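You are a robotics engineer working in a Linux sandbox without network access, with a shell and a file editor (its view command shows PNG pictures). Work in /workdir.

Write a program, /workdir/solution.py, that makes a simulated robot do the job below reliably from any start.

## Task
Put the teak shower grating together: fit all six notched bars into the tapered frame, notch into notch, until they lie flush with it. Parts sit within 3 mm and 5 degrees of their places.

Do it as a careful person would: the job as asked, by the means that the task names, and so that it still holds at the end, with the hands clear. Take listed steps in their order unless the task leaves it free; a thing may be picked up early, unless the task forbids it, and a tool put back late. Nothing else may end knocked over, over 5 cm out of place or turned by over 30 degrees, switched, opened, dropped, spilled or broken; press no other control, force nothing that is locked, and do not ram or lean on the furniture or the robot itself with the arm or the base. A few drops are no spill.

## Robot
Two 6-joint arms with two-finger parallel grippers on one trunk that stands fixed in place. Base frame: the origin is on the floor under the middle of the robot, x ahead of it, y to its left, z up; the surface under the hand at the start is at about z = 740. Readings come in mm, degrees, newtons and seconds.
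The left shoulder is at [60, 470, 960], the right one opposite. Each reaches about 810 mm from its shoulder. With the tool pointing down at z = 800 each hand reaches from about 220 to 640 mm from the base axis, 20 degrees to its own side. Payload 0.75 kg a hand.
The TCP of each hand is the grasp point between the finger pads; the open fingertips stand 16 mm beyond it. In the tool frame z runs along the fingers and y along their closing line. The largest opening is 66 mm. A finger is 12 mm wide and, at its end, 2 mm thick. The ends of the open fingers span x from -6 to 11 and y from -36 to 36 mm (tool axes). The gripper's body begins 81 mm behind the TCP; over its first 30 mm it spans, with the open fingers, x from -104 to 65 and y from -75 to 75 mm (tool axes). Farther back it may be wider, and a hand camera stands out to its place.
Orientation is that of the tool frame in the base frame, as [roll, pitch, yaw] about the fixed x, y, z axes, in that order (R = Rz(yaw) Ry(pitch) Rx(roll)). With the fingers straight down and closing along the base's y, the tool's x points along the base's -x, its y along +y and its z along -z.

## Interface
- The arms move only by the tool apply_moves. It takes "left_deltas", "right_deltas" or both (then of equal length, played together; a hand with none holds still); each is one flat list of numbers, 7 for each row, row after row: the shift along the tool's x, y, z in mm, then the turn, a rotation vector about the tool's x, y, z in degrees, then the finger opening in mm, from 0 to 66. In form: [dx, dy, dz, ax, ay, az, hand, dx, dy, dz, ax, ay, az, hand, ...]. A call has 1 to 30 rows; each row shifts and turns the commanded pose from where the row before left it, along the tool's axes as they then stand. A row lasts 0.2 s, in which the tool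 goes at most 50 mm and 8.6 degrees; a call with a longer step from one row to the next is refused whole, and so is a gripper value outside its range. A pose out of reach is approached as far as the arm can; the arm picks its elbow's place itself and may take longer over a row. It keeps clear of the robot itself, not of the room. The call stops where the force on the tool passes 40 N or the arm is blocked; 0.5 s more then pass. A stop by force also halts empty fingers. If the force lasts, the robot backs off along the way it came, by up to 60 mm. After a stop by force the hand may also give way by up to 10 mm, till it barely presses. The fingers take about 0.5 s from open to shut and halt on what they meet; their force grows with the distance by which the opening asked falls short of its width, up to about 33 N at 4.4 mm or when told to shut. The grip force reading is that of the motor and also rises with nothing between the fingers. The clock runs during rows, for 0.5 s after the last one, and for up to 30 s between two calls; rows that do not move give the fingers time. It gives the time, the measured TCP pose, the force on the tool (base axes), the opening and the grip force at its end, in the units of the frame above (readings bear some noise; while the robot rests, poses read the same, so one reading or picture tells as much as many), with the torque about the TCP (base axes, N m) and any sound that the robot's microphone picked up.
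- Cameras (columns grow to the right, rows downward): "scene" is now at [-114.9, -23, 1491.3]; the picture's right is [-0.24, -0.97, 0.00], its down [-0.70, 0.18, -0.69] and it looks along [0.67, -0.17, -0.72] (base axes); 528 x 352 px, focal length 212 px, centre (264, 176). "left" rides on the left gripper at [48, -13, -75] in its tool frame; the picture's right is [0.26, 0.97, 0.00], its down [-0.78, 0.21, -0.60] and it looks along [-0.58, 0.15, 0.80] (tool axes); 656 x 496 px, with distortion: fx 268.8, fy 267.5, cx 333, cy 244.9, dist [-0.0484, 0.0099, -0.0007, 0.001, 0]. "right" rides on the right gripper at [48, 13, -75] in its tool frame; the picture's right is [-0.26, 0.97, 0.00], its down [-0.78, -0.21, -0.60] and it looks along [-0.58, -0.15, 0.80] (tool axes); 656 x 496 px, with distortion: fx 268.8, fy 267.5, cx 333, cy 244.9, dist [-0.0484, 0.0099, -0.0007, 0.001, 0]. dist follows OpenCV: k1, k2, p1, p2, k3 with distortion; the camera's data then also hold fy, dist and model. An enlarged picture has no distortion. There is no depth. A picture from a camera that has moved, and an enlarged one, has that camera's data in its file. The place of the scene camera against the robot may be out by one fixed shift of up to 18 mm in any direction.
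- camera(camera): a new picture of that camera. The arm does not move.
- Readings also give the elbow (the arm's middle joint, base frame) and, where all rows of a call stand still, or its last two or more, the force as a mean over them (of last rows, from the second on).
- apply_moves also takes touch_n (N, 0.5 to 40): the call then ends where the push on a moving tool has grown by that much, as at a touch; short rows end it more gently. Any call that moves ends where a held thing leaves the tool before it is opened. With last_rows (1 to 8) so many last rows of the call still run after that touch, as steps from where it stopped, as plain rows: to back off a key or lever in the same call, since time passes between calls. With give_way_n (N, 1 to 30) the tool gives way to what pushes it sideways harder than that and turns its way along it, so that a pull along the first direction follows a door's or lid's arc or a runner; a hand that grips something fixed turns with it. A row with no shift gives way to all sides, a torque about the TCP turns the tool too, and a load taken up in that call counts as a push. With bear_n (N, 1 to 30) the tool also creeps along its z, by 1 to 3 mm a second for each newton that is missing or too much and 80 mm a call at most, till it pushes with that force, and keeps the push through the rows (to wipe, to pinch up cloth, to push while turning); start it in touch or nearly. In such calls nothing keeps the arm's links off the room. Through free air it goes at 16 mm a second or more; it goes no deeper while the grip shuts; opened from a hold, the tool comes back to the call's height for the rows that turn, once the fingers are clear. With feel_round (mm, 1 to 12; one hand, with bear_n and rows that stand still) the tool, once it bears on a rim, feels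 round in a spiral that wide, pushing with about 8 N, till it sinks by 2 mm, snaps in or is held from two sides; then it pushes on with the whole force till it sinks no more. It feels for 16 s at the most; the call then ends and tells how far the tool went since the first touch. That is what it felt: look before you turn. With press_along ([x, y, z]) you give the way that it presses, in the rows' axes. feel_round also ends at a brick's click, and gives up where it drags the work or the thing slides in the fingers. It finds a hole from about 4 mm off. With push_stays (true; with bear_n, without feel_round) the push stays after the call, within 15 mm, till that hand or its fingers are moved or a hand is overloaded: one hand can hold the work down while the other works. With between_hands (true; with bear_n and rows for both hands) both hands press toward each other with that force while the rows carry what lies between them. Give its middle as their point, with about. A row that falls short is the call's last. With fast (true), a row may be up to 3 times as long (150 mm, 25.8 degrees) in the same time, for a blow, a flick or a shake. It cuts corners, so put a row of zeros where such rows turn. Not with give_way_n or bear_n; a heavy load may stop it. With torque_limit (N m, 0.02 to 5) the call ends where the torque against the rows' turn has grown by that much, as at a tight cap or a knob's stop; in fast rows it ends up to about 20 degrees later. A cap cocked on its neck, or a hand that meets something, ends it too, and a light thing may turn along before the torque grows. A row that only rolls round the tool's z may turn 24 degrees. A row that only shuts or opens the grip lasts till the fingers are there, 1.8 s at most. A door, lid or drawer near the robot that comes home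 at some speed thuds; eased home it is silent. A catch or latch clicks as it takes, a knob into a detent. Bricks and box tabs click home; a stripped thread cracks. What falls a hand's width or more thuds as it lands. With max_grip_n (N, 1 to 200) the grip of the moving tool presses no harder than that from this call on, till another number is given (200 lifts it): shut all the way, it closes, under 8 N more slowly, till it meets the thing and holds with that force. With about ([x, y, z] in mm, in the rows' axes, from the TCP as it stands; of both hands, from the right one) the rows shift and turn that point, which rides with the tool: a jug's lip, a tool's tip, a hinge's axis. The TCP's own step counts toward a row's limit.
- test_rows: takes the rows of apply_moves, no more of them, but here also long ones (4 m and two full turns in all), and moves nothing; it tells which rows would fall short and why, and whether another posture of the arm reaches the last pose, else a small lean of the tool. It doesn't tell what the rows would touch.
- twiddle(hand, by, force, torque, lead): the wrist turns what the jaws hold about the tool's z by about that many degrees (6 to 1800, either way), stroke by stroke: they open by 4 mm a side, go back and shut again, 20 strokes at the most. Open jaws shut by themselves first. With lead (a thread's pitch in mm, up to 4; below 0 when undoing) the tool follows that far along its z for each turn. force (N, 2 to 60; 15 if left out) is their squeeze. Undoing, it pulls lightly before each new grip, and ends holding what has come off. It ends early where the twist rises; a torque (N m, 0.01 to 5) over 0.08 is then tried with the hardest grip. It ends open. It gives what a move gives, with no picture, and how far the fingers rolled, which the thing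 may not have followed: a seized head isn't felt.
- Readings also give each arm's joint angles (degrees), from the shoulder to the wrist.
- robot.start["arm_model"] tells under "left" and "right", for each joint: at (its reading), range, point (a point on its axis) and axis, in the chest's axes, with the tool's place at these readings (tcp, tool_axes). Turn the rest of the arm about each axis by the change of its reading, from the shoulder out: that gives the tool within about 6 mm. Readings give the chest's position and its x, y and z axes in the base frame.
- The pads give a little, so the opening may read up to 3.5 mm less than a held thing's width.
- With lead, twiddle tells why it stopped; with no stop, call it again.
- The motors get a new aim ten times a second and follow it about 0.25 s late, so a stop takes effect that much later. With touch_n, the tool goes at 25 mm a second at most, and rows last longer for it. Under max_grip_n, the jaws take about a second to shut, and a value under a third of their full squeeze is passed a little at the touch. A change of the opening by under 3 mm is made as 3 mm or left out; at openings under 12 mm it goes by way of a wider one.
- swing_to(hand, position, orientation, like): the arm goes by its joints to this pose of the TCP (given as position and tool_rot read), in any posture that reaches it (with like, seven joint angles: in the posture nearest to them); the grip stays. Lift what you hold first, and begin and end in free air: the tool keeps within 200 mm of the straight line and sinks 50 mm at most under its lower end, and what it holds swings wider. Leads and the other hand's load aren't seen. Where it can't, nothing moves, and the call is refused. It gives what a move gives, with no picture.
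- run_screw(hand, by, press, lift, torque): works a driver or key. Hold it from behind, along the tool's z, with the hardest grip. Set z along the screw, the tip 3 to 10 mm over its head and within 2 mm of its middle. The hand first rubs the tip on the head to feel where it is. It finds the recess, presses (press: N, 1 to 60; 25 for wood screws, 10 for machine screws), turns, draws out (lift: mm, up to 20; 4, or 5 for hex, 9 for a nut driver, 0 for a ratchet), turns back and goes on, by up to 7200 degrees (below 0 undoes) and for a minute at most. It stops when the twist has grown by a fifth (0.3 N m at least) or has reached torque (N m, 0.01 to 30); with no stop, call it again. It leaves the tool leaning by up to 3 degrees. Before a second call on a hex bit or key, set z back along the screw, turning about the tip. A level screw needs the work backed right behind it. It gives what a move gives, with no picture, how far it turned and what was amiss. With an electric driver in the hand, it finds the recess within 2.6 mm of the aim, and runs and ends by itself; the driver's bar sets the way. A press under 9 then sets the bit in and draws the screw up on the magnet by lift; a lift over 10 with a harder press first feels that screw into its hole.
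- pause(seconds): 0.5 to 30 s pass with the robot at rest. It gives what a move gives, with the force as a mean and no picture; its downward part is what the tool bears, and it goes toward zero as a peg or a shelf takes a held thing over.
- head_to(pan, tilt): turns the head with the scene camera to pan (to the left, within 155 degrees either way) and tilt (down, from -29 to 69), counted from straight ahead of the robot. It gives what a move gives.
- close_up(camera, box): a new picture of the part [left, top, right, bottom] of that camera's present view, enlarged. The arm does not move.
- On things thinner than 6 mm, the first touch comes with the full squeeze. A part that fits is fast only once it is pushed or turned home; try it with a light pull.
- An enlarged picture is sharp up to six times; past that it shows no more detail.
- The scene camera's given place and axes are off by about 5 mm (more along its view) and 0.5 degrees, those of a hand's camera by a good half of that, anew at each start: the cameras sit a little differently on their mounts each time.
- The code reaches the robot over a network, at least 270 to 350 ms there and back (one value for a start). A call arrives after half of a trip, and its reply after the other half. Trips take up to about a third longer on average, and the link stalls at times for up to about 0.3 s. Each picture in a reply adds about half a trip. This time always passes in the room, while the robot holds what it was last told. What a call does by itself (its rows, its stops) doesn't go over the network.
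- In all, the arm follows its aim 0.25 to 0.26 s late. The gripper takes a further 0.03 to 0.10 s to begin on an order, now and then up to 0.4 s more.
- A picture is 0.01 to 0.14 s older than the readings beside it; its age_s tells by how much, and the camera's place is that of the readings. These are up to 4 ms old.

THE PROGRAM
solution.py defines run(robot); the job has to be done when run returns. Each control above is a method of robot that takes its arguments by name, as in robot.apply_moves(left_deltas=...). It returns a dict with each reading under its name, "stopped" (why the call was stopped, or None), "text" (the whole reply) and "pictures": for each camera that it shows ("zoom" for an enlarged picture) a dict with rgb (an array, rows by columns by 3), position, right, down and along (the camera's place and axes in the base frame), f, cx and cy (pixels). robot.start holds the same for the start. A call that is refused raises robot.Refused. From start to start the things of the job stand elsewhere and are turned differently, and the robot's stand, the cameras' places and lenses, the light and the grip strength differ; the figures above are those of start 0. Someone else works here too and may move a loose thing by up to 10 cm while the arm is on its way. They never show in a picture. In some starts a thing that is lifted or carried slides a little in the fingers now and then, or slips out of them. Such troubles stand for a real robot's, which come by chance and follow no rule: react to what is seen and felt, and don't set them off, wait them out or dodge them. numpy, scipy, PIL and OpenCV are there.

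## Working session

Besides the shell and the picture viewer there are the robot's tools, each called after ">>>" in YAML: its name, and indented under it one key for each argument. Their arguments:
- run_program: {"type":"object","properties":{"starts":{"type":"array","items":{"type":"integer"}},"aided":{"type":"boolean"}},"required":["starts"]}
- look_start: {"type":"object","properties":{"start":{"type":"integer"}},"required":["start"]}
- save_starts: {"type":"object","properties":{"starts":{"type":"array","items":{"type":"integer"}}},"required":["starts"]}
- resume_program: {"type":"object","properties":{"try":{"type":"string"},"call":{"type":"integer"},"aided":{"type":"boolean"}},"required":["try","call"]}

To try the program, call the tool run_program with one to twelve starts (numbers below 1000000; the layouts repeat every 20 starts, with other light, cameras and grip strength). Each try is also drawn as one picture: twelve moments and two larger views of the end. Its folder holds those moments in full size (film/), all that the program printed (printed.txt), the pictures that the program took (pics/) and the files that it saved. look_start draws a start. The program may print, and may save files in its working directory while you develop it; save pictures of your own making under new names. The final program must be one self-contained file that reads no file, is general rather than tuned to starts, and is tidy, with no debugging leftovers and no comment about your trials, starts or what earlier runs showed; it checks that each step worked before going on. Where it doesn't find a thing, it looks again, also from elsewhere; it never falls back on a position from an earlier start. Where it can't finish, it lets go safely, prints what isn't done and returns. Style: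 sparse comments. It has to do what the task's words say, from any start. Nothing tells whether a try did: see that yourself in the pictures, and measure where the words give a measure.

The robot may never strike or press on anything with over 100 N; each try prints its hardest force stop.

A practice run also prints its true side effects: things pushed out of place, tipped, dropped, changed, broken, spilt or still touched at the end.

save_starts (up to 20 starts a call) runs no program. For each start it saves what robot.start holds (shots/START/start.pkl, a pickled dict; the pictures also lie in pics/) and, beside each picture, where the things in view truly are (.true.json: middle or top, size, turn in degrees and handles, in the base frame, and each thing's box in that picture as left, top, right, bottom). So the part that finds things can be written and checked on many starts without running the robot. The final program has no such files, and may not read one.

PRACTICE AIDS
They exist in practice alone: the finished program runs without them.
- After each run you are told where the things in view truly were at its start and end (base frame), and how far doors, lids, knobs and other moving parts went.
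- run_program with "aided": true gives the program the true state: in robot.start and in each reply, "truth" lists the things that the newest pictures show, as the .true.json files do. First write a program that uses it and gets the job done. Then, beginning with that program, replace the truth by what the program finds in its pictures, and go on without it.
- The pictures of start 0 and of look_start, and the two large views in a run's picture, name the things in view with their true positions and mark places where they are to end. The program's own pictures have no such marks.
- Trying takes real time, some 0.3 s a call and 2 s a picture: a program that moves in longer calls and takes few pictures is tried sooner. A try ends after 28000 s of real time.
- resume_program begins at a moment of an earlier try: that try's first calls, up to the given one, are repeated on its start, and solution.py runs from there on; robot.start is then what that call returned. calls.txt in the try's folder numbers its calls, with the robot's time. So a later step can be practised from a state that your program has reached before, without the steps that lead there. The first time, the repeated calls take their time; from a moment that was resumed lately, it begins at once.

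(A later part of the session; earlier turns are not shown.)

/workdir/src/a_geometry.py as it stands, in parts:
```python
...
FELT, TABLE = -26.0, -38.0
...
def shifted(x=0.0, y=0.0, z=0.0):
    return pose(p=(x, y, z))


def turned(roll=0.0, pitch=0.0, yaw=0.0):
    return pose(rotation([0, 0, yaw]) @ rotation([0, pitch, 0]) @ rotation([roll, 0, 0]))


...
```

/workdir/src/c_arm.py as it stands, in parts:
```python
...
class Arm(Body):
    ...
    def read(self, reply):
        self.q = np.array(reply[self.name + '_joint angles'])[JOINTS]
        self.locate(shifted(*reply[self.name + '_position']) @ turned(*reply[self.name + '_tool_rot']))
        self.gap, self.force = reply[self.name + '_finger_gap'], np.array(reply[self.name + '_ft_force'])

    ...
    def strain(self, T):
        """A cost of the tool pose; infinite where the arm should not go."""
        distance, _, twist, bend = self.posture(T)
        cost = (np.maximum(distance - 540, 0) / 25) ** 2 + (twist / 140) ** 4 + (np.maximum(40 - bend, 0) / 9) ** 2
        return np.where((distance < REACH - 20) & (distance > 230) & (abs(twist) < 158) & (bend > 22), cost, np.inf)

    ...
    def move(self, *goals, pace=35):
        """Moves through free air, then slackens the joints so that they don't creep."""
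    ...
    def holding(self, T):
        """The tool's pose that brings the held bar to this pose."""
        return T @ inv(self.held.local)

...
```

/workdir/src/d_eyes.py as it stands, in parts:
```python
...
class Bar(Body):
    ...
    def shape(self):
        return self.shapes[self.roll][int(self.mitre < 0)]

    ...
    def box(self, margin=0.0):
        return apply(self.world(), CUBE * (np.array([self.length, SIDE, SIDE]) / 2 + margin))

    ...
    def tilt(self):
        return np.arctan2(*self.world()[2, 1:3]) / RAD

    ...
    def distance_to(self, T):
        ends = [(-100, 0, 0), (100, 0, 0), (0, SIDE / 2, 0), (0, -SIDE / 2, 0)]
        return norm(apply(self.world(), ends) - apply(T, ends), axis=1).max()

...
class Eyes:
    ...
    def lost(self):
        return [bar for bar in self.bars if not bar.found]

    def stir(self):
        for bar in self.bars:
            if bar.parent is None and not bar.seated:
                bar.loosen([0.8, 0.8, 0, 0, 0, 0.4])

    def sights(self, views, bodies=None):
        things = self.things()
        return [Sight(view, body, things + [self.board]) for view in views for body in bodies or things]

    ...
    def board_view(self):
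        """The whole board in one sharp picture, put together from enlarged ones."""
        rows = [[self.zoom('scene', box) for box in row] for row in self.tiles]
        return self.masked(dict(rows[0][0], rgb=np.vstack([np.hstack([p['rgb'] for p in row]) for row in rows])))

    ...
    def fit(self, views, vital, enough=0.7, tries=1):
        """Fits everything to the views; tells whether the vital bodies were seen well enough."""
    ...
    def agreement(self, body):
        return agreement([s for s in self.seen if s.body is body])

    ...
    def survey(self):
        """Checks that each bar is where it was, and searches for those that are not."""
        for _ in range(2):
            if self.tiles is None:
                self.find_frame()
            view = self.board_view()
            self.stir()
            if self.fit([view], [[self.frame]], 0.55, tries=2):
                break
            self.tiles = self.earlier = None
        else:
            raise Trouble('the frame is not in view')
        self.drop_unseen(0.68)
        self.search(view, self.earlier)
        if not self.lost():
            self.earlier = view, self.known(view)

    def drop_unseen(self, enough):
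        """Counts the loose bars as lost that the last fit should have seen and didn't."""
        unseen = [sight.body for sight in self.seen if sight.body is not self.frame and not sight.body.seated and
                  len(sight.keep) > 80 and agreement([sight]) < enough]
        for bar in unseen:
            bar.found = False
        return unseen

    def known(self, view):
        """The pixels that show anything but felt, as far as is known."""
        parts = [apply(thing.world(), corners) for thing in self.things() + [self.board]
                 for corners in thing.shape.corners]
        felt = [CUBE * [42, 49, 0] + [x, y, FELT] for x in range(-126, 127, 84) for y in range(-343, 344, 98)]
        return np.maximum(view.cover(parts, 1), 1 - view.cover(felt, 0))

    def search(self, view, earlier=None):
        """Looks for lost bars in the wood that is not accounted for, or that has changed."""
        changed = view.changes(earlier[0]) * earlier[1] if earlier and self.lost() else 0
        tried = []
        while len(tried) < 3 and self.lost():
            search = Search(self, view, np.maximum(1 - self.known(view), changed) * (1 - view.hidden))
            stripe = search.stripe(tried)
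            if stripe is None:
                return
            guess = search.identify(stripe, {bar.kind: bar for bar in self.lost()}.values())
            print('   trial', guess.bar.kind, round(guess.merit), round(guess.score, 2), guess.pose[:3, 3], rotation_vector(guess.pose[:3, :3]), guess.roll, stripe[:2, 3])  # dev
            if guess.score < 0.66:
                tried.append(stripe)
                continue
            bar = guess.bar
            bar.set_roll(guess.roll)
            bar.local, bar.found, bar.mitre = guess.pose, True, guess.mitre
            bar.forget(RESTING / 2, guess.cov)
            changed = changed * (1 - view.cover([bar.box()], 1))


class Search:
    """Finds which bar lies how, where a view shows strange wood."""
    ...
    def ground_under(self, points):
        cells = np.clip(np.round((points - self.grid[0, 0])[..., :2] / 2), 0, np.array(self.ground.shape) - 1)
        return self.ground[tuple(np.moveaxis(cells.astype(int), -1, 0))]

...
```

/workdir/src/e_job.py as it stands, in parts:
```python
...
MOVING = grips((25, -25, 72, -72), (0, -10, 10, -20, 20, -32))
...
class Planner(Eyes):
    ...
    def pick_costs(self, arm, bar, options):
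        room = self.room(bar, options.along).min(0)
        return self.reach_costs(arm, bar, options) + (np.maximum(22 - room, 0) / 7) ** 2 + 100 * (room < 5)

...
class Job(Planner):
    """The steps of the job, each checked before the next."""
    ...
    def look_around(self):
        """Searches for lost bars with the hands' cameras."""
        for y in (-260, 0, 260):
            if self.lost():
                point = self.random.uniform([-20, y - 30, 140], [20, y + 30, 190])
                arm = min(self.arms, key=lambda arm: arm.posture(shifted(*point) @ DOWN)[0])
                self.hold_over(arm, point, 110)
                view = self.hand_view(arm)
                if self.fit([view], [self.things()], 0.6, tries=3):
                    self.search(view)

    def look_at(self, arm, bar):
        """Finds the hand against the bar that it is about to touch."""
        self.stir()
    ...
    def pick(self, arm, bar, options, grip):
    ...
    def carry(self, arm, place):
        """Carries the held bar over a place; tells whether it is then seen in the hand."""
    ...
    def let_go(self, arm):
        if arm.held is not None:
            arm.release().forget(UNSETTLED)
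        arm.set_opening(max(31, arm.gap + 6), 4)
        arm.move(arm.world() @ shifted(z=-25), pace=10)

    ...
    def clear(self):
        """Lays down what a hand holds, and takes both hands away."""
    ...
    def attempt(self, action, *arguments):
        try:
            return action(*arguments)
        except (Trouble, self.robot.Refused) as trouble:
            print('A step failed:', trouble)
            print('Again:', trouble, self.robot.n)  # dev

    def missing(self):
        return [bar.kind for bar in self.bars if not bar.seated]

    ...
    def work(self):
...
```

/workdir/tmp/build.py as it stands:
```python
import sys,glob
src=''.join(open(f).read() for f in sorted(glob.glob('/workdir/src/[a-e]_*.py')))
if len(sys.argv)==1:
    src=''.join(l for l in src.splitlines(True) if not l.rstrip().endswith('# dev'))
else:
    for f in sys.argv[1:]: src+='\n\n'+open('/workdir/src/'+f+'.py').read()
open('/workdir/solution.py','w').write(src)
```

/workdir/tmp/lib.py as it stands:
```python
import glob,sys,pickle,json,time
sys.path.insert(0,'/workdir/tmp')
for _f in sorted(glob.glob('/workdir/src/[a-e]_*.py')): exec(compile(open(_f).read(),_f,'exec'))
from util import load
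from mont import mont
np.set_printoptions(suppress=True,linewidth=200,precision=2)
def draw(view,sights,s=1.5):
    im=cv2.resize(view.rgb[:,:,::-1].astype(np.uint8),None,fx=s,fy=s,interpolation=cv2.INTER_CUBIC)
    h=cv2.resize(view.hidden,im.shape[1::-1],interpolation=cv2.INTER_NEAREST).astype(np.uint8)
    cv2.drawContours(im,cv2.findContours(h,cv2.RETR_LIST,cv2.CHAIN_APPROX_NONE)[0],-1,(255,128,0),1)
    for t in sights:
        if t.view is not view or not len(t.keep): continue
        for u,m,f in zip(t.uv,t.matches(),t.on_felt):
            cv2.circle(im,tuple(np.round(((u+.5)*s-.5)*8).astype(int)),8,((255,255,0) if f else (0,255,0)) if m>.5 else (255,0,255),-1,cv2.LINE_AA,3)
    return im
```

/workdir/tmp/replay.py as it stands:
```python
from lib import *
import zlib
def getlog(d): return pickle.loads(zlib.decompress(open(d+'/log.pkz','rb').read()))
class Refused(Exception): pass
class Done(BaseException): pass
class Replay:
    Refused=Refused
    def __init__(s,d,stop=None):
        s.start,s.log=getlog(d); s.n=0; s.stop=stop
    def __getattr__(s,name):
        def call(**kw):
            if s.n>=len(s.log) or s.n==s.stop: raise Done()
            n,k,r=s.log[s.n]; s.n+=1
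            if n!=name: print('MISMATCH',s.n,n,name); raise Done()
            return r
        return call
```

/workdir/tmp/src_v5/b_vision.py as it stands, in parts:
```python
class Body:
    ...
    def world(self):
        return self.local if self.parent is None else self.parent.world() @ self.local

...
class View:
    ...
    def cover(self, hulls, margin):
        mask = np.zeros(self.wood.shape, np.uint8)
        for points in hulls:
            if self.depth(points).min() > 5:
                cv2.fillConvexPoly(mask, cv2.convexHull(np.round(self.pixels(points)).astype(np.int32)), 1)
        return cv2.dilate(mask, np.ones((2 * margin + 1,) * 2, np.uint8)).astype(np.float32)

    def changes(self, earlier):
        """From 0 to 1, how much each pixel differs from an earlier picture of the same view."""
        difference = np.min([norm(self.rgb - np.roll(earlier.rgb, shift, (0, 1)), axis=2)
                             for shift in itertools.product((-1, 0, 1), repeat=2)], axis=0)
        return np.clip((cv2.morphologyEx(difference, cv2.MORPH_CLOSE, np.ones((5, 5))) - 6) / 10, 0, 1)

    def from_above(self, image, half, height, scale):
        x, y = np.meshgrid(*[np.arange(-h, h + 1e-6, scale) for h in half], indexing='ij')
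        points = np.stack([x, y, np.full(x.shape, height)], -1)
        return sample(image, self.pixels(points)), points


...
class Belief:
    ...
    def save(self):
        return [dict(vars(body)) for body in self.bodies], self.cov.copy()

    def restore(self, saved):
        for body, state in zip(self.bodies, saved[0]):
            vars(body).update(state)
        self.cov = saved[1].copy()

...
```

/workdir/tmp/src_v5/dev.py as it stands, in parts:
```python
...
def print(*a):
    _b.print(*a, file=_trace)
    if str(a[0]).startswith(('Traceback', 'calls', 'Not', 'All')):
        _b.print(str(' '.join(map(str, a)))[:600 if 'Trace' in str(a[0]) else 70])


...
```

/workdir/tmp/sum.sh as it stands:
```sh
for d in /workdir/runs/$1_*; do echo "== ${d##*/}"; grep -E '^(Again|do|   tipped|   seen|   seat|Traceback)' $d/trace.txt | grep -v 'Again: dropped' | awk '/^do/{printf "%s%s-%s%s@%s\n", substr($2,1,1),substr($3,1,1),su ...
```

```bash
cd /workdir/tmp && cat > t21.py <<'E'
from replay import *
r=Replay('../runs/020_start16'); job=Job(r)
import builtins
job.clear(); job.survey()
groups=[i for i,(n,k,_) in enumerate(r.log) if n=='close_up' and k==r.log[8][1]]
print(groups)
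ims=[]
for g in groups[1:]:
    if g>172: break
    r.n=g; t=time.time(); print('--',g)
    job.survey(); print(round(time.time()-t,1),[(b.kind[:3], b.found and b.world()[:3, 3].round().astype(int).tolist(), b.roll) for b in job.bars])
    if g>150:
        v=job.seen[0].view; ims.append(draw(v,job.sights([v]),1.0))
cv2.imwrite('m.png',np.vstack(ims))
E
python3 t21.py | cut -c1-220
```

```text
   trial medium slat 118 0.94 [-20.76 260.24 -15.03] [ 0.    0.01 -2.13] 0 [-20. 259.]
   trial long slat 132 0.96 [   0.19 -339.33  -15.03] [-0.02  0.01  0.03] 0 [ -20. -335.]
   trial short slat 113 0.9 [   0.4  -219.59  -15.01] [-0.01  0.    0.02] 0 [  -2. -219.]
   trial bearer 136 0.96 [   0.38 -279.7   -15.07] [-0.02  0.   -0.03] 0 [   0. -277.]
   trial bearer 122 0.91 [ 10.02 214.44 -15.02] [0.01 0.01 0.04] 0 [  8. 213.]
   trial bearer 122 0.87 [ -9.94 334.27 -15.03] [0.01 0.01 0.09] 0 [-12. 333.]
[8, 40, 71, 108, 159, 169, 173, 177, 181, 185, 189, 193, 197, 201, 205]
-- 40
   trial bearer 122 0.91 [ 117.08 -215.51  -15.02] [-0.01 -0.01 89.81] 0 [ 112. -221.]
1.6 [('bea', [-10, 334, -15], 0), ('bea', [117, -216, -15], 0), ('bea', [0, -280, -15], 0), ('lon', [0, -339, -15], 0), ('med', [-21, 260, -15], 0), ('sho', [0, -220, -15], 0)]
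-- 71
   trial short slat 126 0.94 [ -13.68 -232.11  -15.02] [-0.01  0.   -0.48] 3 [ -10. -227.]
1.5 [('bea', [-10, 334, -15], 0), ('bea', [117, -215, -15], 0), ('bea', [0, -280, -15], 0), ('lon', [0, -339, -15], 0), ('med', [-21, 260, -15], 0), ('sho', [-14, -232, -15], 3)]
-- 108
0.2 [('bea', [-10, 334, -15], 0), ('bea', [117, -215, -15], 0), ('bea', [0, -280, -15], 0), ('lon', [0, -339, -15], 0), ('med', [-21, 260, -15], 0), ('sho', [-14, -233, -15], 0)]
-- 159
   trial bearer 69 0.62 [-183.55 -121.19  -12.47] [-21.32 -21.13  88.32] 2 [-186. -117.]
   trial bearer 39 0.5 [ 164.41 -245.08   -7.66] [-34.18 -34.32  85.21] 2 [ 162. -217.]
   trial bearer -11 0.35 [251.92 -18.39 -22.44] [-34.02 -38.13  89.49] 2 [232. -21.]
9.0 [('bea', [-10, 335, -15], 0), ('bea', False, 0), ('bea', [0, -280, -15], 0), ('lon', [0, -339, -15], 0), ('med', [-21, 260, -15], 0), ('sho', [-14, -233, -15], 0)]
-- 169
   trial bearer 78 0.68 [-183.29 -162.38  -12.39] [-20.39 -20.33  88.43] 2 [-186. -139.]
3.0 [('bea', [-10, 335, -15], 0), ('bea', [-183, -162, -12], 2), ('bea', [0, -280, -15], 0), ('lon', [0, -339, -15], 0), ('med', [-21, 260, -15], 0), ('sho', [-14, -233, -15], 0)]
```

```bash
cd /workdir/tmp && cat > t22.py <<'E'
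from replay import *
r=Replay('../runs/020_start16'); job=Job(r)
_p=print; print=lambda *a:None
job.clear(); job.survey()
for g in (40,71,108):
    r.n=g; job.survey()
earlier=job.earlier
r.n=159; view=job.board_view(); job.stir(); job.fit([view],[[job.frame]],0.55); job.drop_unseen(0.68)
ch=view.changes(earlier[0]); kn=job.known(view)
fresh=view.wood*np.maximum(1-kn,ch*earlier[1])*(1-view.hidden)
g=lambda a: cv2.cvtColor((a*255).astype(np.uint8),cv2.COLOR_GRAY2BGR)
ims=[view.rgb[:,:,::-1].astype(np.uint8),earlier[0].rgb[:,:,::-1].astype(np.uint8),g(fresh)]
_p(ims[0].shape)
cv2.imwrite('m.png',np.vstack([i[100:620] for i in ims]))
E
python3 t22.py
```

```text
   trial medium slat 118 0.94 [-20.76 260.24 -15.03] [ 0.    0.01 -2.13] 0 [-20. 259.]
   trial long slat 132 0.96 [   0.19 -339.33  -15.03] [-0.02  0.01  0.03] 0 [ -20. -335.]
   trial short slat 113 0.9 [   0.4  -219.59  -15.01] [-0.01  0.    0.02] 0 [  -2. -219.]
   trial bearer 136 0.96 [   0.38 -279.7   -15.07] [-0.02  0.   -0.03] 0 [   0. -277.]
   trial bearer 122 0.91 [ 10.02 214.44 -15.02] [0.01 0.01 0.04] 0 [  8. 213.]
   trial bearer 122 0.87 [ -9.94 334.27 -15.03] [0.01 0.01 0.09] 0 [-12. 333.]
   trial bearer 122 0.91 [ 117.08 -215.51  -15.02] [-0.01 -0.01 89.81] 0 [ 112. -221.]
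   trial short slat 126 0.94 [ -13.68 -232.11  -15.02] [-0.01  0.   -0.48] 3 [ -10. -227.]
(704, 1056, 3)
```

View /workdir/tmp/m.png

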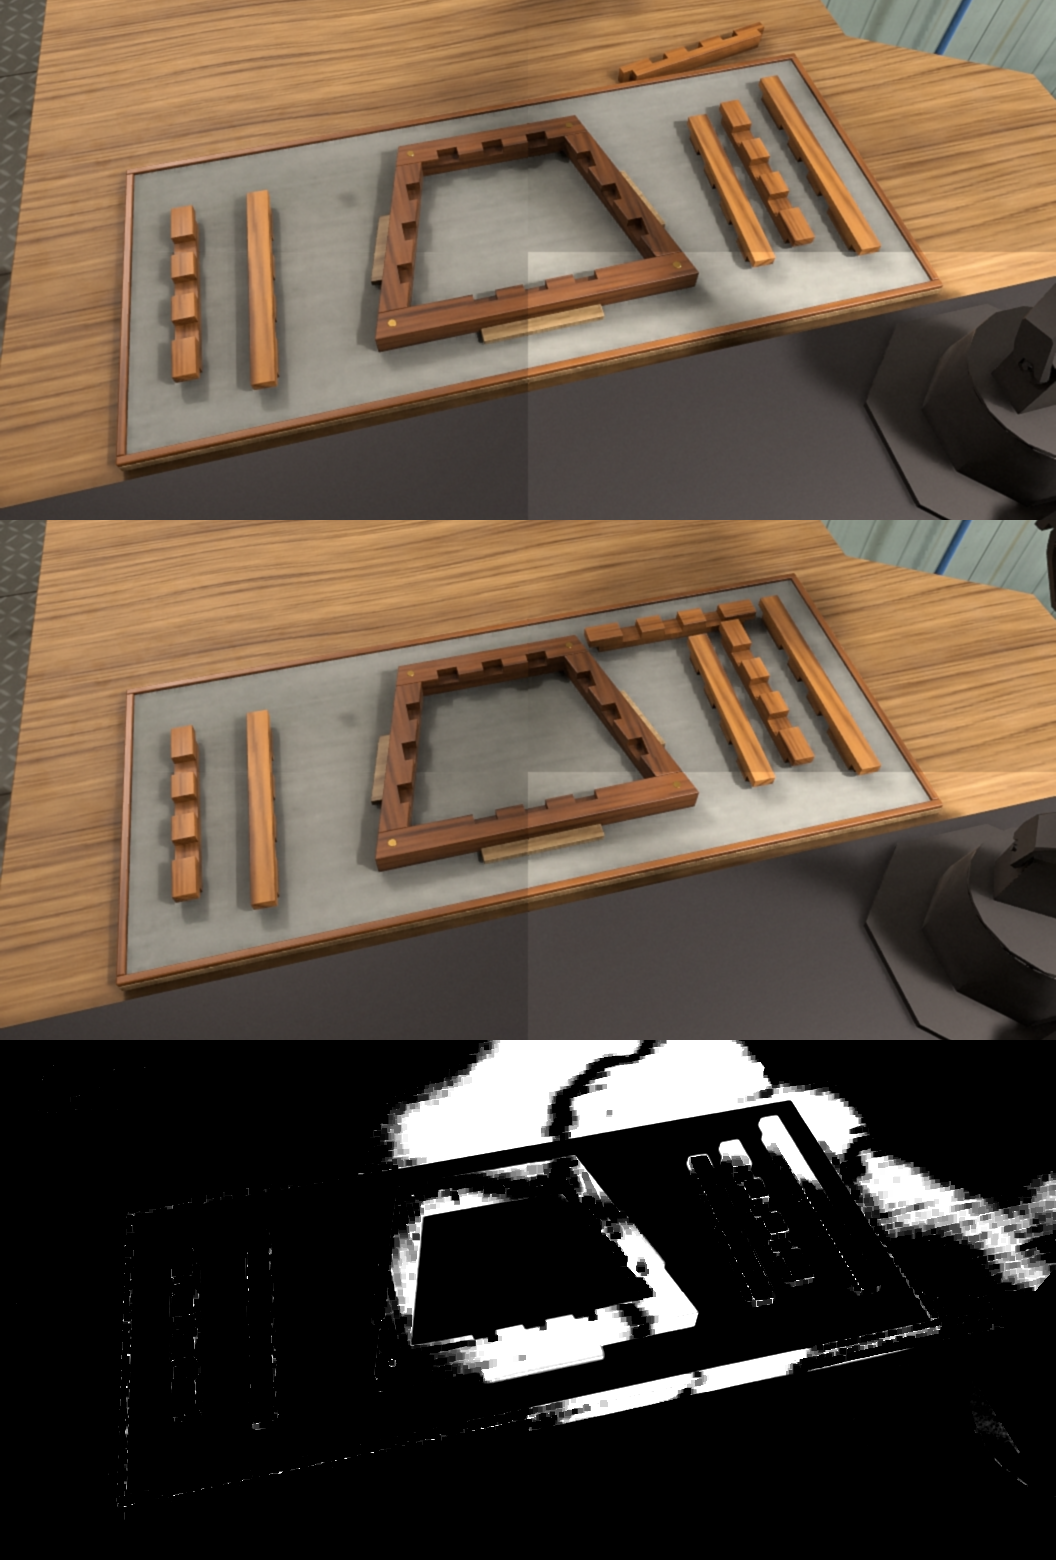

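```bash
cd /workdir && python3 - <<'E'
p='src/b_vision.py'; s=open(p).read()
old=s[s.index("    def changes(self, earlier):"):s.index("    def from_above(")]
new='''    def changes(self, earlier):
        """From 0 to 1, how much each pixel differs from an earlier picture of the same view, soft shadows apart."""
        light = np.clip(128 * (self.rgb.mean(2) + 5) / (earlier.rgb.mean(2) + 5), 0, 255).astype(np.uint8)
        before = earlier.rgb * (cv2.medianBlur(light, 71)[..., None] / np.float32(128))
        difference = np.min([norm(self.rgb - np.roll(before, shift, (0, 1)), axis=2)
                             for shift in itertools.product((-1, 0, 1), repeat=2)], axis=0)
        return np.clip((cv2.morphologyEx(difference, cv2.MORPH_CLOSE, np.ones((5, 5))) - 6) / 10, 0, 1)

'''
s=s.replace(old,new); open(p,'w').write(s)
E
cd tmp && sed -i 's/for i in ims\]))/for i in ims[2:]]))/' t22.py && python3 t22.py >/dev/null && cp m.png m1.png && python3 t21.py | tail -12 | cut -c1-220
```

```text
-- 71
   trial short slat 126 0.94 [ -13.68 -232.11  -15.02] [-0.01  0.   -0.48] 3 [ -10. -227.]
1.5 [('bea', [-10, 334, -15], 0), ('bea', [117, -215, -15], 0), ('bea', [0, -280, -15], 0), ('lon', [0, -339, -15], 0), ('med', [-21, 260, -15], 0), ('sho', [-14, -232, -15], 3)]
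-- 108
0.2 [('bea', [-10, 334, -15], 0), ('bea', [117, -215, -15], 0), ('bea', [0, -280, -15], 0), ('lon', [0, -339, -15], 0), ('med', [-21, 260, -15], 0), ('sho', [-14, -233, -15], 0)]
-- 159
   trial bearer 56 0.52 [-183.97 -118.75  -11.18] [-20.59 -20.47  88.52] 2 [-186. -135.]
   trial bearer 42 0.53 [ 163.78 -257.9    -6.98] [-34.2  -34.37  85.21] 2 [ 166. -265.]
   trial bearer 106 0.91 [ 203.3  -280.14  -27.02] [ -0.    -0.01 100.85] 1 [ 186. -263.]
5.9 [('bea', [-10, 335, -15], 0), ('bea', [203, -280, -27], 1), ('bea', [0, -280, -15], 0), ('lon', [0, -339, -15], 0), ('med', [-21, 260, -15], 0), ('sho', [-14, -233, -15], 0)]
-- 169
0.2 [('bea', [-10, 335, -15], 0), ('bea', [203, -280, -27], 1), ('bea', [0, -280, -15], 0), ('lon', [0, -339, -15], 0), ('med', [-21, 260, -15], 0), ('sho', [-14, -233, -15], 0)]
```

View /workdir/tmp/m1.png

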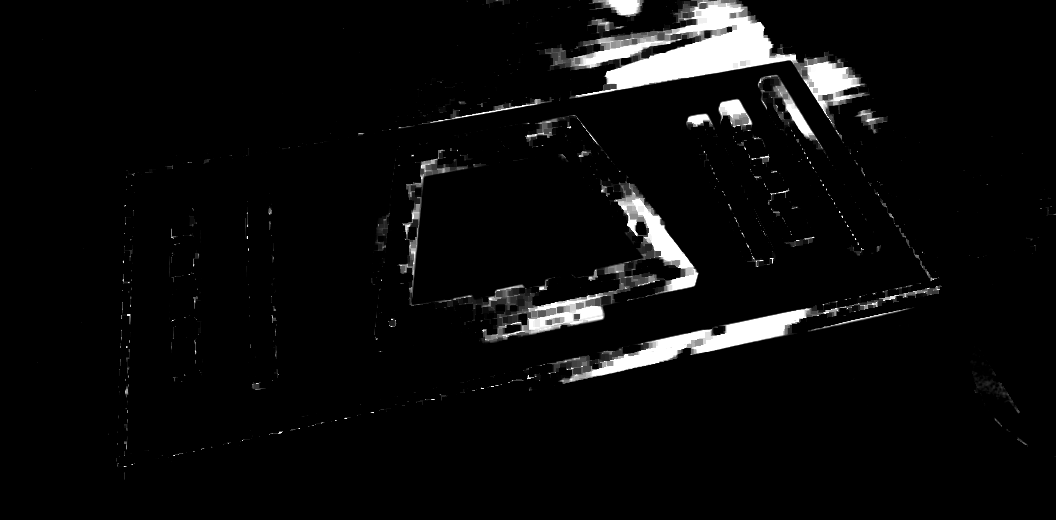

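```bash
cd /workdir && sed -i 's/while len(tried) < 3 and/while len(tried) < 5 and/' src/d_eyes.py && cat > src/x_off.py <<'E'
def experiment(robot):
    job = Job(robot)
    job.clear(); job.survey()
    rng = np.random.default_rng(int(abs(robot.start['left_position'][0]) * 10))
    far = shifted(205, rng.uniform(-280, 280), TABLE + 11) @ turned(yaw=90 + rng.uniform(-8, 8))
    side = rng.choice([-1, 1])
    beside = shifted(rng.uniform(0, 40), side * rng.uniform(422, 440), TABLE + 11) @ turned(yaw=rng.uniform(-5, 5))
    for place in (far, beside):
        options = []
        for bar in job.bars:
            if not bar.found or abs(bar.world()[0, 3]) > 166: continue
            for arm in job.arms:
                for yaw in (0, 180):
                    T = place @ turned(yaw=yaw)
                    cost = job.pick_costs(arm, bar, MOVING) + arm.strain(T @ MOVING.poses)
                    options.append((cost.min() + rng.uniform(0, 2), arm, bar, cost.argmin(), T))
        cost, arm, bar, grip, T = min(options, key=lambda o: o[0])
        print('Again OFF', bar.kind, T[:3, 3].round(), round(cost))
        if cost < 50:
            def go():
                job.pick(arm, bar, MOVING, grip)
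                job.carry(arm, T)
                arm.move(arm.holding(shifted(z=18) @ T), pace=10)
                job.let_go(arm)
                bar.found = False
            job.attempt(go)
        job.attempt(job.clear)
        if place is far and rng.random() < 0.5:
            job.attempt(job.survey)
    job.work(); print('All' if job.finished else 'Not', job.missing())
E
python3 tmp/build.py dev x_off
```

```text
(no output)
```

>>> run_program:
  starts: [16,3,2]

```text
start 16: the program ran to its end; ended at 801 s after 531 calls; force stops 0; side effects: none; picture: runs/021_start16/film.png
truly, at the start (base frame, mm): notched teak bearer middle [395.0, 185.0, 763.0], turned -90.0 degrees; notched teak bearer middle [405.0, -430.0, 763.0], turned -90.0 degrees; notched teak bearer middle [415.0, 65.0, 763.0], turned -90.0 degrees; long teak cross slat middle [405.0, -490.0, 763.0], turned 0.0 degrees; medium teak cross slat middle [384.0, 111.0, 763.0], turned 178.0 degrees; short teak cross slat middle [405.0, -370.0, 763.0], turned 180.0 degrees; teak grating frame middle [405.0, -150.0, 765.0], turned -90.0 degrees; grating work board middle [405.0, -150.0, 750.0], turned -90.0 degrees
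truly, at the end (base frame, mm): notched teak bearer middle [404.0, -100.0, 767.0], turned 90.0 degrees; notched teak bearer middle [404.0, -200.0, 767.0], turned -90.0 degrees; notched teak bearer middle [404.0, -150.0, 767.0], turned -90.0 degrees; long teak cross slat middle [605.0, -274.0, 751.0], turned -87.0 degrees; medium teak cross slat middle [404.0, -150.0, 767.0], turned -90.0 degrees; short teak cross slat middle [454.0, -150.0, 767.0], turned -90.0 degrees
Not ['long slat']
calls 531 cpu 72

start 3: the program ran to its end; ended at 15 s after 12 calls; force stops 0; side effects: none; picture: runs/021_start3/film.png
truly, at the start (base frame, mm): notched teak bearer middle [395.0, 135.0, 763.0], turned -90.0 degrees; notched teak bearer middle [405.0, -480.0, 763.0], turned -90.0 degrees; notched teak bearer middle [415.0, 15.0, 763.0], turned -90.0 degrees; long teak cross slat middle [405.0, -540.0, 763.0], turned 0.0 degrees; medium teak cross slat middle [405.0, 75.0, 763.0], turned 180.0 degrees; short teak cross slat middle [405.0, -420.0, 763.0], turned 180.0 degrees; teak grating frame middle [405.0, -200.0, 765.0], turned -90.0 degrees; grating work board middle [405.0, -200.0, 750.0], turned -90.0 degrees
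truly, at the end (base frame, mm): notched teak bearer middle [395.0, 135.0, 763.0], turned -90.0 degrees; notched teak bearer middle [405.0, -480.0, 763.0], turned -90.0 degrees; notched teak bearer middle [415.0, 15.0, 763.0], turned -90.0 degrees; long teak cross slat middle [405.0, -540.0, 763.0], turned 0.0 degrees; medium teak cross slat middle [405.0, 75.0, 763.0], turned 180.0 degrees; short teak cross slat middle [405.0, -420.0, 763.0], turned 180.0 degrees
Traceback (most recent call last):
  File "solution.py", line 1500, in run
    (experiment if 'experiment' in globals() else _run)(lr)
    ~~~~~~~~~~~~~~~~~~~~~~~~~~~~~~~~~~~~~~~~~~~~~~~~~~~^^^^
  File "solution.py", line 1527, in experiment
    print('Again OFF', bar.kind, T[:3, 3].round(), round(cost))
                                                   ~~~~~^^^^^^
OverflowError: cannot convert float infinity to integer

calls 12 cpu 15

start 2: the program ran to its end; ended at 649 s after 435 calls; force stops 0; side effects: none; picture: runs/021_start2/film.png
truly, at the start (base frame, mm): notched teak bearer middle [455.0, 177.0, 763.0], turned -83.0 degrees; notched teak bearer middle [334.0, -420.0, 763.0], turned 83.0 degrees; notched teak bearer middle [415.0, 65.0, 763.0], turned -90.0 degrees; long teak cross slat middle [405.0, -490.0, 763.0], turned 0.0 degrees; medium teak cross slat middle [405.0, 125.0, 763.0], turned 180.0 degrees; short teak cross slat middle [405.0, -370.0, 763.0], turned 180.0 degrees; teak grating frame middle [405.0, -150.0, 765.0], turned -90.0 degrees; grating work board middle [405.0, -150.0, 750.0], turned -90.0 degrees
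truly, at the end (base frame, mm): notched teak bearer middle [405.0, -99.0, 767.0], turned 90.0 degrees; notched teak bearer middle [405.0, -199.0, 767.0], turned 90.0 degrees; notched teak bearer middle [405.0, -149.0, 767.0], turned 90.0 degrees; long teak cross slat middle [355.0, -150.0, 767.0], turned -90.0 degrees; medium teak cross slat middle [405.0, -149.0, 767.0], turned -90.0 degrees; short teak cross slat middle [455.0, -149.0, 767.0], turned -90.0 degrees
All []
calls 435 cpu 39
```

```bash
cd /workdir && bash tmp/sum.sh 021; grep -vE '^   (slide|in hand|seat|seen)' runs/021_start16/trace.txt | tail -n +7 | cut -c1-170 | head -70
```

```text
== 021_start16
Again OFF long slat [ 205. -116.  -27.] 2|Again OFF bearer [  26. -436.  -27.] 1|fr-bea@66|ml-bea@105|fr-bea@140|ml-bea@181|SLIP|ml-bea@202|SLIP|ml-bear3@229|ml-bea@268|fr-bea@299|fr-sho@344|ml-med@383|fr-med@414|mr-lonr3@455|SLIP|
== 021_start2
Again OFF short slat [205. -96. -27.] 4|Again OFF medium slat [ 34. 423. -27.] 0|fr-bea@72|the bearer not as seen 78|fr-bea@84|ml-bea@123|fr-bea@156|ml-bea@197|fr-bea@230|fr-lon@271|fr-sho@316|ml-med@357|fr-med@386|
== 021_start3
Traceback (most recent call last):|
Again OFF long slat [ 205. -116.  -27.] 2
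   trial long slat 97 0.85 [ 198.7  -117.85  -27.01] [-0.    0.   93.08] 3 [180. -81.]
Again OFF bearer [  26. -436.  -27.] 1
   trial bearer 131 0.94 [  24.94 -437.2   -27.04] [  0.01   0.03 176.27] 0 [   8. -425.]
survey [('bea', [-10, 334, -15], 0, 0), ('bea', [10, 215, -15], 0, 0), ('bea', [25, -437, -27], 0, 0), ('lon', [199, -118, -27], 3, -31), ('med', [-21, 260, -15], 0, -12)
do fit_bar right bearer [  24.94 -437.2   -27.04] [  0.01   0.03 176.27] 0 0.0 15 66
survey [('bea', [-10, 334, -15], 0, 0), ('bea', [10, 214, -15], 0, 0), ('lon', [199, -119, -27], 3, -46), ('med', [-21, 260, -15], 0, -12), ('sho', [0, -220, -15], 0, -8)
do move_bar left bearer [ 10.23 214.18 -15.12] [0.1  0.04 0.01] 0 2.4 12 105
survey [('bea', [-10, 334, -15], 0, 0), ('bea', [-48, 192, -15], 0, 0), ('lon', [199, -119, -27], 3, -55), ('med', [-21, 260, -15], 0, -21), ('sho', [0, -220, -15], 0, -7
do fit_bar right bearer [-47.71 191.6  -15.01] [0.02 0.   0.03] 0 2.1 11 140
survey [('bea', [-9, 334, -15], 0, 0), ('lon', [199, -118, -27], 3, -71), ('med', [-20, 260, -15], 0, -22), ('sho', [1, -220, -15], 0, -7)]
do move_bar left bearer [ -9.45 334.12 -15.2 ] [0.24 0.05 0.09] 0 2.5 0 181
   STOP 193 stopped in row 6 (left hand): the held thing left the tool; the commanded pose is now the measured one
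A step failed: stopped in row 6 (left hand): the held thing left the tool; the commanded pose is now the measured one
Again: stopped in row 6 (left hand): the held thing left the tool; the commanded pose is now the measured one 193
   trial bearer 121 0.86 [ -3.77 315.55 -15.03] [0.01 0.01 0.38] 0 [ -6. 315.]
survey [('bea', [-4, 316, -15], 0, 0), ('lon', [199, -118, -27], 3, -78), ('med', [-20, 260, -15], 0, -23), ('sho', [1, -220, -15], 0, -6)]
do move_bar left bearer [ -3.77 315.55 -15.03] [0.01 0.01 0.38] 0 3.3 0 202
   STOP 220 stopped in row 8 (left hand): the held thing left the tool; the commanded pose is now the measured one
A step failed: stopped in row 8 (left hand): the held thing left the tool; the commanded pose is now the measured one
Again: stopped in row 8 (left hand): the held thing left the tool; the commanded pose is now the measured one 220
   trial bearer 119 0.83 [-31.16 225.9  -15.04] [  0.01  -0.03 175.28] 3 [-32. 229.]
survey [('bea', [-31, 226, -15], 3, 0), ('lon', [199, -118, -27], 3, -87), ('med', [-20, 260, -15], 0, -25), ('sho', [1, -220, -15], 0, -5)]
do move_bar left bearer [-31.16 225.9  -15.04] [  0.01  -0.03 175.28] 3 12.4 20 229
   tipped [-31.08 319.83 -10.71] -26.513633173952087 [0.4 0.7 6.3] 259
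   trial bearer 123 0.88 [-30.74 331.02 -15.03] [ 0.01  0.   -0.8 ] 0 [-34. 329.]
survey [('bea', [-31, 331, -15], 0, 0), ('lon', [199, -118, -27], 3, -96), ('med', [-20, 260, -15], 0, -29), ('sho', [1, -220, -15], 0, -8)]
do move_bar left bearer [-30.74 331.02 -15.03] [ 0.01  0.   -0.8 ] 0 4.7 0 268
survey [('bea', [-40, 194, -15], 0, 0), ('lon', [199, -118, -27], 3, -105), ('med', [-20, 260, -15], 0, -33), ('sho', [1, -220, -15], 0, -7)]
do fit_bar right bearer [-40.14 194.17 -15.01] [0.02 0.   0.06] 0 4.2 17 299
survey [('lon', [199, -119, -27], 3, -126), ('med', [-20, 260, -15], 0, -35), ('sho', [1, -220, -15], 0, -9)]
do fit_bar right short slat [   0.69 -220.    -15.17] [-0.08  0.09 -0.04] 0 0.0 0 344
survey [('lon', [199, -119, -27], 3, -150), ('med', [-20, 260, -15], 0, -52)]
do move_bar left medium slat [-20.08 259.97 -15.33] [ 0.27  0.09 -2.22] 0 2.7 0 383
survey [('lon', [199, -119, -27], 3, -159), ('med', [-41, 205, -15], 0, -53)]
do fit_bar right medium slat [-41.31 204.55 -15.02] [-0.03 -0.   14.56] 0 2.5 13 414
survey [('lon', [200, -119, -27], 3, -175)]
do move_bar right long slat [ 199.77 -118.72  -27.09] [-0.05 -0.21 93.15] 3 3.0 12 455
   STOP 475 stopped in row 6 (right hand): the held thing left the tool; the commanded pose is now the measured one
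A step failed: stopped in row 6 (right hand): the held thing left the tool; the commanded pose is now the measured one
Again: stopped in row 6 (right hand): the held thing left the tool; the commanded pose is now the measured one 475
   trial long slat -72 0.0 [  38.76 -434.93  -27.  ] [-0.   -0.    0.08] 0 [  44. -419.]
   trial long slat -73 0.0 [  52.3  -431.67  -27.01] [  0.     0.   169.78] 2 [  32. -415.]
   trial long slat -62 0.0 [  44.94 -441.76  -27.  ] [-0.   -0.   14.97] 0 [  62. -417.]
   trial long slat -86 0.0 [ 115.97 -406.38   -6.14] [ 13.18 -33.18 166.11] 2 [ 140. -437.]
   trial long slat -86 0.0 [ 161.28 -477.87  -27.  ] [ -0.     0.   148.44] 0 [ 110. -455.]
survey [('lon', False, 3, -180)]
survey [('lon', False, 3, -180)]
survey [('lon', False, 3, -180)]
Not ['long slat']
calls 531 cpu 72
```

```bash
cd /workdir && python3 - <<'E'
p='src/d_eyes.py'; s=open(p).read()
s=s.replace('''        self.search(view, self.earlier)
        if not self.lost():
            self.earlier = view, self.known(view)
''','''        if self.lost():
            self.search(view, self.changed(view) if self.earlier else 0)
        if not self.lost():
            self.earlier = view, self.known(view), {bar: bar.box() for bar in self.bars}

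    def changed(self, view):
        """The pixels that have changed since all bars were last seen, and those where the lost ones lay then."""
        earlier, known, boxes = self.earlier
        return np.maximum(view.changes(earlier) * known, view.cover([boxes[bar] for bar in self.lost()], 1))
''')
s=s.replace('''    def search(self, view, earlier=None):
        """Looks for lost bars in the wood that is not accounted for, or that has changed."""
        changed = view.changes(earlier[0]) * earlier[1] if earlier and self.lost() else 0
''','''    def search(self, view, changed=0):
        """Looks for lost bars in the wood that is not accounted for, or that has changed."""
''')
open(p,'w').write(s)
E
sed -i 's/round(cost))/cost)/' src/x_off.py
cd tmp && cat > t23.py <<'E'
from replay import *
import builtins,io,contextlib
def robot_at(d):
    r=Replay(d); job=Job(r)
    with contextlib.redirect_stdout(io.StringIO()):
        job.clear(); job.survey()
    return r,job
r,job=robot_at('../runs/021_start16')
groups=[i for i,(n,k,_) in enumerate(r.log) if n=='close_up' and k==r.log[8][1]]
print(groups)
for g in groups[1:]:
    r.n=g; t=time.time()
    if g>470:
        job.bars[3].found=False
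    with contextlib.redirect_stdout(io.StringIO() if g<470 else sys.stdout):
        job.survey()
    print(g,round(time.time()-t,1),[(b.kind[:3], b.found and b.world()[:3, 3].round().astype(int).tolist(), b.roll) for b in job.bars])
    if g>470: break
E
python3 t23.py | cut -c1-200
```

```text
[8, 36, 62, 101, 136, 177, 198, 225, 264, 295, 340, 379, 410, 451, 480, 497, 514]
36 3.3 [('bea', [-10, 334, -15], 0), ('bea', [10, 214, -15], 0), ('bea', [0, -280, -15], 0), ('lon', [199, -118, -27], 3), ('med', [-21, 260, -15], 0), ('sho', [0, -220, -15], 0)]
62 1.6 [('bea', [-10, 334, -15], 0), ('bea', [10, 214, -15], 0), ('bea', [25, -437, -27], 0), ('lon', [199, -118, -27], 3), ('med', [-21, 260, -15], 0), ('sho', [0, -220, -15], 0)]
101 3.0 [('bea', [-10, 334, -15], 0), ('bea', [10, 214, -15], 0), ('bea', [-1, -50, -11], 0), ('lon', [199, -118, -27], 3), ('med', [-21, 260, -15], 0), ('sho', [0, -220, -15], 0)]
136 1.5 [('bea', [-10, 334, -15], 0), ('bea', [-48, 192, -15], 0), ('bea', [0, -50, -11], 0), ('lon', [199, -118, -27], 3), ('med', [-21, 260, -15], 0), ('sho', [1, -220, -15], 0)]
177 3.1 [('bea', [-10, 334, -15], 0), ('bea', [0, 0, -11], 0), ('bea', [0, -50, -11], 0), ('lon', [199, -118, -27], 3), ('med', [-21, 260, -15], 0), ('sho', [1, -220, -15], 0)]
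198 1.7 [('bea', [-4, 316, -15], 0), ('bea', [0, -1, -11], 0), ('bea', [0, -50, -11], 0), ('lon', [199, -118, -27], 3), ('med', [-20, 260, -15], 0), ('sho', [1, -220, -15], 0)]
225 3.3 [('bea', [-31, 226, -15], 3), ('bea', [0, -1, -12], 0), ('bea', [0, -50, -11], 0), ('lon', [199, -118, -27], 3), ('med', [-20, 260, -15], 0), ('sho', [1, -220, -15], 0)]
264 1.7 [('bea', [-31, 331, -15], 0), ('bea', [0, -1, -12], 0), ('bea', [0, -50, -11], 0), ('lon', [199, -118, -27], 3), ('med', [-20, 260, -15], 0), ('sho', [1, -220, -15], 0)]
295 1.8 [('bea', [-40, 194, -15], 0), ('bea', [0, -1, -12], 0), ('bea', [0, -50, -11], 0), ('lon', [199, -118, -27], 3), ('med', [-20, 260, -15], 0), ('sho', [1, -220, -15], 0)]
340 3.1 [('bea', [-1, 49, -10], 0), ('bea', [0, -1, -12], 0), ('bea', [0, -50, -11], 0), ('lon', [199, -118, -27], 3), ('med', [-20, 260, -15], 0), ('sho', [1, -220, -15], 0)]
379 3.1 [('bea', [0, 49, -12], 0), ('bea', [0, 0, -12], 0), ('bea', [0, -50, -11], 0), ('lon', [200, -119, -27], 3), ('med', [-20, 260, -15], 0), ('sho', [40, -1, 0], 0)]
410 1.7 [('bea', [1, 49, -13], 0), ('bea', [0, 0, -12], 0), ('bea', [0, -50, -11], 0), ('lon', [200, -119, -27], 3), ('med', [-41, 205, -15], 0), ('sho', [41, -1, 0], 0)]
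451 3.8 [('bea', [0, 48, -13], 0), ('bea', [0, 0, -12], 0), ('bea', [0, -50, -11], 0), ('lon', [200, -119, -27], 3), ('med', [-9, -1, 0], 0), ('sho', [41, -1, 0], 0)]
   trial long slat 99 0.85 [ 201.31 -123.87  -27.03] [-0.01 -0.01 93.24] 3 [168. -95.]
480 3.3 [('bea', [1, 48, -13], 0), ('bea', [0, 0, -12], 0), ('bea', [0, -50, -11], 0), ('lon', [201, -124, -27], 3), ('med', [-7, -1, -3], 0), ('sho', [40, -1, 0], 0)]
```

```bash
cd /workdir/tmp && cat > t24.py <<'E'
from replay import *
import io,contextlib
inset=float(sys.argv[1])
def hover(self, bar, poses):
    inner = (bar.shape.points - inset * bar.shape.outward)[::3]
    points = inner @ poses[:, :3, :3].transpose(0, 2, 1) + poses[:, None, :3, 3]
    gaps = points[..., 2] - inset - self.ground_under(points)
    return np.max([abs(gaps[:, side * inner[:, 0] > -12].min(1)) for side in (1, -1)], axis=0)
Search.hover=hover
for d in sys.argv[2:]:
    r=Replay('../runs/'+d); job=Job(r)
    with contextlib.redirect_stdout(io.StringIO()):
        job.clear(); job.survey()
    g0=[i for i,(n,k,_) in enumerate(r.log) if n=='close_up'][1]
    groups=[i for i,(n,k,_) in enumerate(r.log) if n=='close_up' and k==r.log[g0][1]]
    for g in groups[1:]:
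        r.n=g; before=[b.found and b.world() for b in job.bars]
        try:
            with contextlib.redirect_stdout(io.StringIO()): job.survey()
        except (Done,Trouble): break
        out=[(b.kind[:3], b.found and b.world()[:3, 3].round().astype(int).tolist(), b.roll, round(b.tilt())) for b,T in zip(job.bars,before) if T is False or not b.found or b.distance_to(T)>4]
        print(d[-2:],g,*out,flush=True)
E
(python3 t24.py 2 021_start16 018_start18 017_start12 > o1.txt &  python3 t24.py 3.5 021_start16 018_start18 017_start12 > o2.txt; wait); paste -d'|' <(cut -c1-80 o1.txt | awk '{printf "%-80s\n",$0}') <(cut -c1-80 o2.txt | cut -d' ' -f3-) | tr -d "',"
```

```text
Still running in the background as job /tmp/bash_jobs.1000/d2ca979b304d (pid 5838).
```

```bash
cd /workdir/tmp && diff <(tr -d "'," < o1.txt) <(tr -d "'," < o2.txt) | grep '^[<>]' | cut -c1-150 | sort -k2,2 -k3,3n -s | head -70; wc -l o1.txt
```

```text
< 12 55 (bea [2 -51 -15] 0 0)
> 12 55 (bea [-1 -50 -11] 0 0)
< 12 77 (bea [-105 183 3] 0 12)
> 12 77 (bea [-104 184 1] 0 12)
< 12 266 (sho [51 -1 -12] 0 0)
> 12 266 (sho [42 -1 -2] 0 1)
< 12 286 (lon [-43 -41 8] 0 -1)
> 12 286 (lon [-43 -41 9] 0 -1)
< 12 323 (lon [-56 -1 -2] 0 -1)
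> 12 323 (lon False 0 -1)
< 12 350 (lon [-54 -1 -5] 0 -1) (med [-151 61 -15] 0 0)
> 12 350 (lon [-57 -1 -1] 0 0) (med [-151 61 -15] 0 0)
< 12 389 (med [-8 -1 0] 0 1)
> 12 389 (lon [-54 -1 -4] 0 -1) (med [0 -1 -11] 0 -1)
< 16 177 (bea [0 0 -11] 0 0)
> 16 177 (bea [-1 0 -10] 0 0)
< 16 340 (bea [-1 49 -10] 0 -5)
> 16 340 (bea [0 49 -12] 0 -5)
< 16 379 (sho [40 -1 0] 0 1)
> 16 379 (sho [49 -1 -10] 0 0)
< 16 410 (med [-41 205 -15] 0 0)
> 16 410 (med [-41 205 -15] 0 0) (sho [53 -1 -15] 0 -1)
< 16 451 (med [-9 -1 0] 0 0)
> 16 451 (med [-1 -1 -9] 0 -1)
< 16 480
> 16 480 (med [2 -1 -14] 0 -1)
< 18 148 (bea False 0 0) (bea [0 -51 -12] 0 -1) (sho False 0 0)
> 18 148 (bea False 0 0) (bea [-1 -50 -10] 0 -1) (sho False 0 0)
< 18 419 (bea [0 0 -11] 0 0)
> 18 419 (bea [0 0 -12] 0 0)
< 18 447 (bea [58 -29 7] 2 -40)
> 18 447 (bea [57 -28 8] 2 -40)
< 18 595 (bea [0 49 -12] 0 -2)
> 18 595 (bea [0 49 -12] 0 -3)
< 18 662 (lon [-58 -1 -2] 0 1)
> 18 662 (lon [-49 -1 -12] 0 0)
< 18 693 (sho [38 -253 -15] 1 0)
> 18 693 (lon [-47 -1 -14] 0 -1) (sho [38 -253 -15] 1 0)
< 18 767 (sho [40 0 6] 0 -43)
> 18 767 (sho [39 0 7] 0 -43)
< 18 835 (bea False 0 -3) (med False 0 0)
> 18 835 (bea [-36 3 13] 0 -38) (med False 0 0)
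52 o1.txt
```

```bash
cd /workdir/tmp && cat > t25.py <<'E'
from replay import *
import io,contextlib
d=sys.argv[1]; stop=int(sys.argv[2])
r=Replay('../runs/'+d); job=Job(r); ims=[]
fit=job.fit
def spy(views,vital,enough=0.7,tries=1):
    saved=job.belief.save(); st=job.random.bit_generator.state
    ok=fit(views,vital,enough,tries)
    if views[0].camera is not job.head and not ok:
        job.random.bit_generator.state=st; job.belief.restore(saved); fit(views,vital,-1+0*enough,1)
        b=vital[-1][0]
        print('FAILED',r.n,[round(agreement([s for s in job.seen if s.body in g]),2) for g in vital],b.world()[:3,3],[(round(agreement([s]),2),len(s.keep)) for s in job.seen])
        ims.append(draw(views[0],job.seen,1.0)); job.belief.restore(saved)
        if len(ims)>=stop: raise Done()
    return ok
job.fit=spy
try: job.work()
except Done: pass
cv2.imwrite('m.png',np.hstack(ims))
E
python3 t25.py 018_start17 2 | cut -c1-200
```

```text
   trial medium slat 110 0.88 [  0.26 274.13 -15.03] [0.01 0.01 0.06] 0 [ -8. 273.]
   trial short slat 118 0.96 [   0.24 -219.45  -15.02] [-0.02  0.01  0.01] 0 [   0. -219.]
   trial bearer 126 0.93 [ 10.09 214.29 -15.03] [0.02 0.01 0.02] 0 [  8. 213.]
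   trial bearer 125 0.91 [-43.76 353.15 -15.04] [0.01 0.01 2.55] 0 [-44. 351.]
   trial long slat 105 0.81 [   0.26 -339.21  -15.04] [-0.02  0.   -0.07] 0 [ -22. -335.]
   trial bearer 95 0.72 [  65.11 -376.66  -15.  ] [-0.    0.01  1.25] 0 [  38. -367.]
survey [('bea', [65, -377, -15], 0, 0), ('bea', [-44, 353, -15], 0, 0), ('bea', [10, 214, -15], 0, 0), ('lon', [0, -339, -15], 0, 9), ('med', [0, 274, -15], 0, 0), ('sho', [0, -219, -15], 0, -8)]
do fit_bar right bearer [  65.11 -376.66  -15.  ] [-0.    0.01  1.25] 0 0.8 10 12
FAILED 15 [np.float64(0.73), np.float64(0.56)] [  65.   -376.73  -14.97] [(np.float64(0.0), 0), (np.float64(0.56), 376), (np.float64(0.0), 0), (np.float64(0.0), 0), (np.float64(0.9), 192), (np.float64
A step failed: the bearer does not lie as it was seen
Again: the bearer does not lie as it was seen 15
   trial bearer 100 0.73 [  65.04 -376.58  -15.01] [-0.01  0.01  1.28] 0 [  64. -373.]
survey [('bea', [65, -377, -15], 0, 0), ('bea', [-44, 353, -15], 0, 0), ('bea', [10, 214, -15], 0, 0), ('lon', [0, -339, -15], 0, 14), ('med', [0, 274, -15], 0, 1), ('sho', [0, -219, -15], 0, -11)]
do fit_bar right bearer [  65.04 -376.58  -15.01] [-0.01  0.01  1.28] 0 1.8 0 21
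FAILED 24 [np.float64(0.7), np.float64(0.59)] [  65.07 -376.46  -14.87] [(np.float64(0.0), 0), (np.float64(0.59), 366), (np.float64(0.0), 0), (np.float64(0.0), 0), (np.float64(0.88), 153), (np.float64
```

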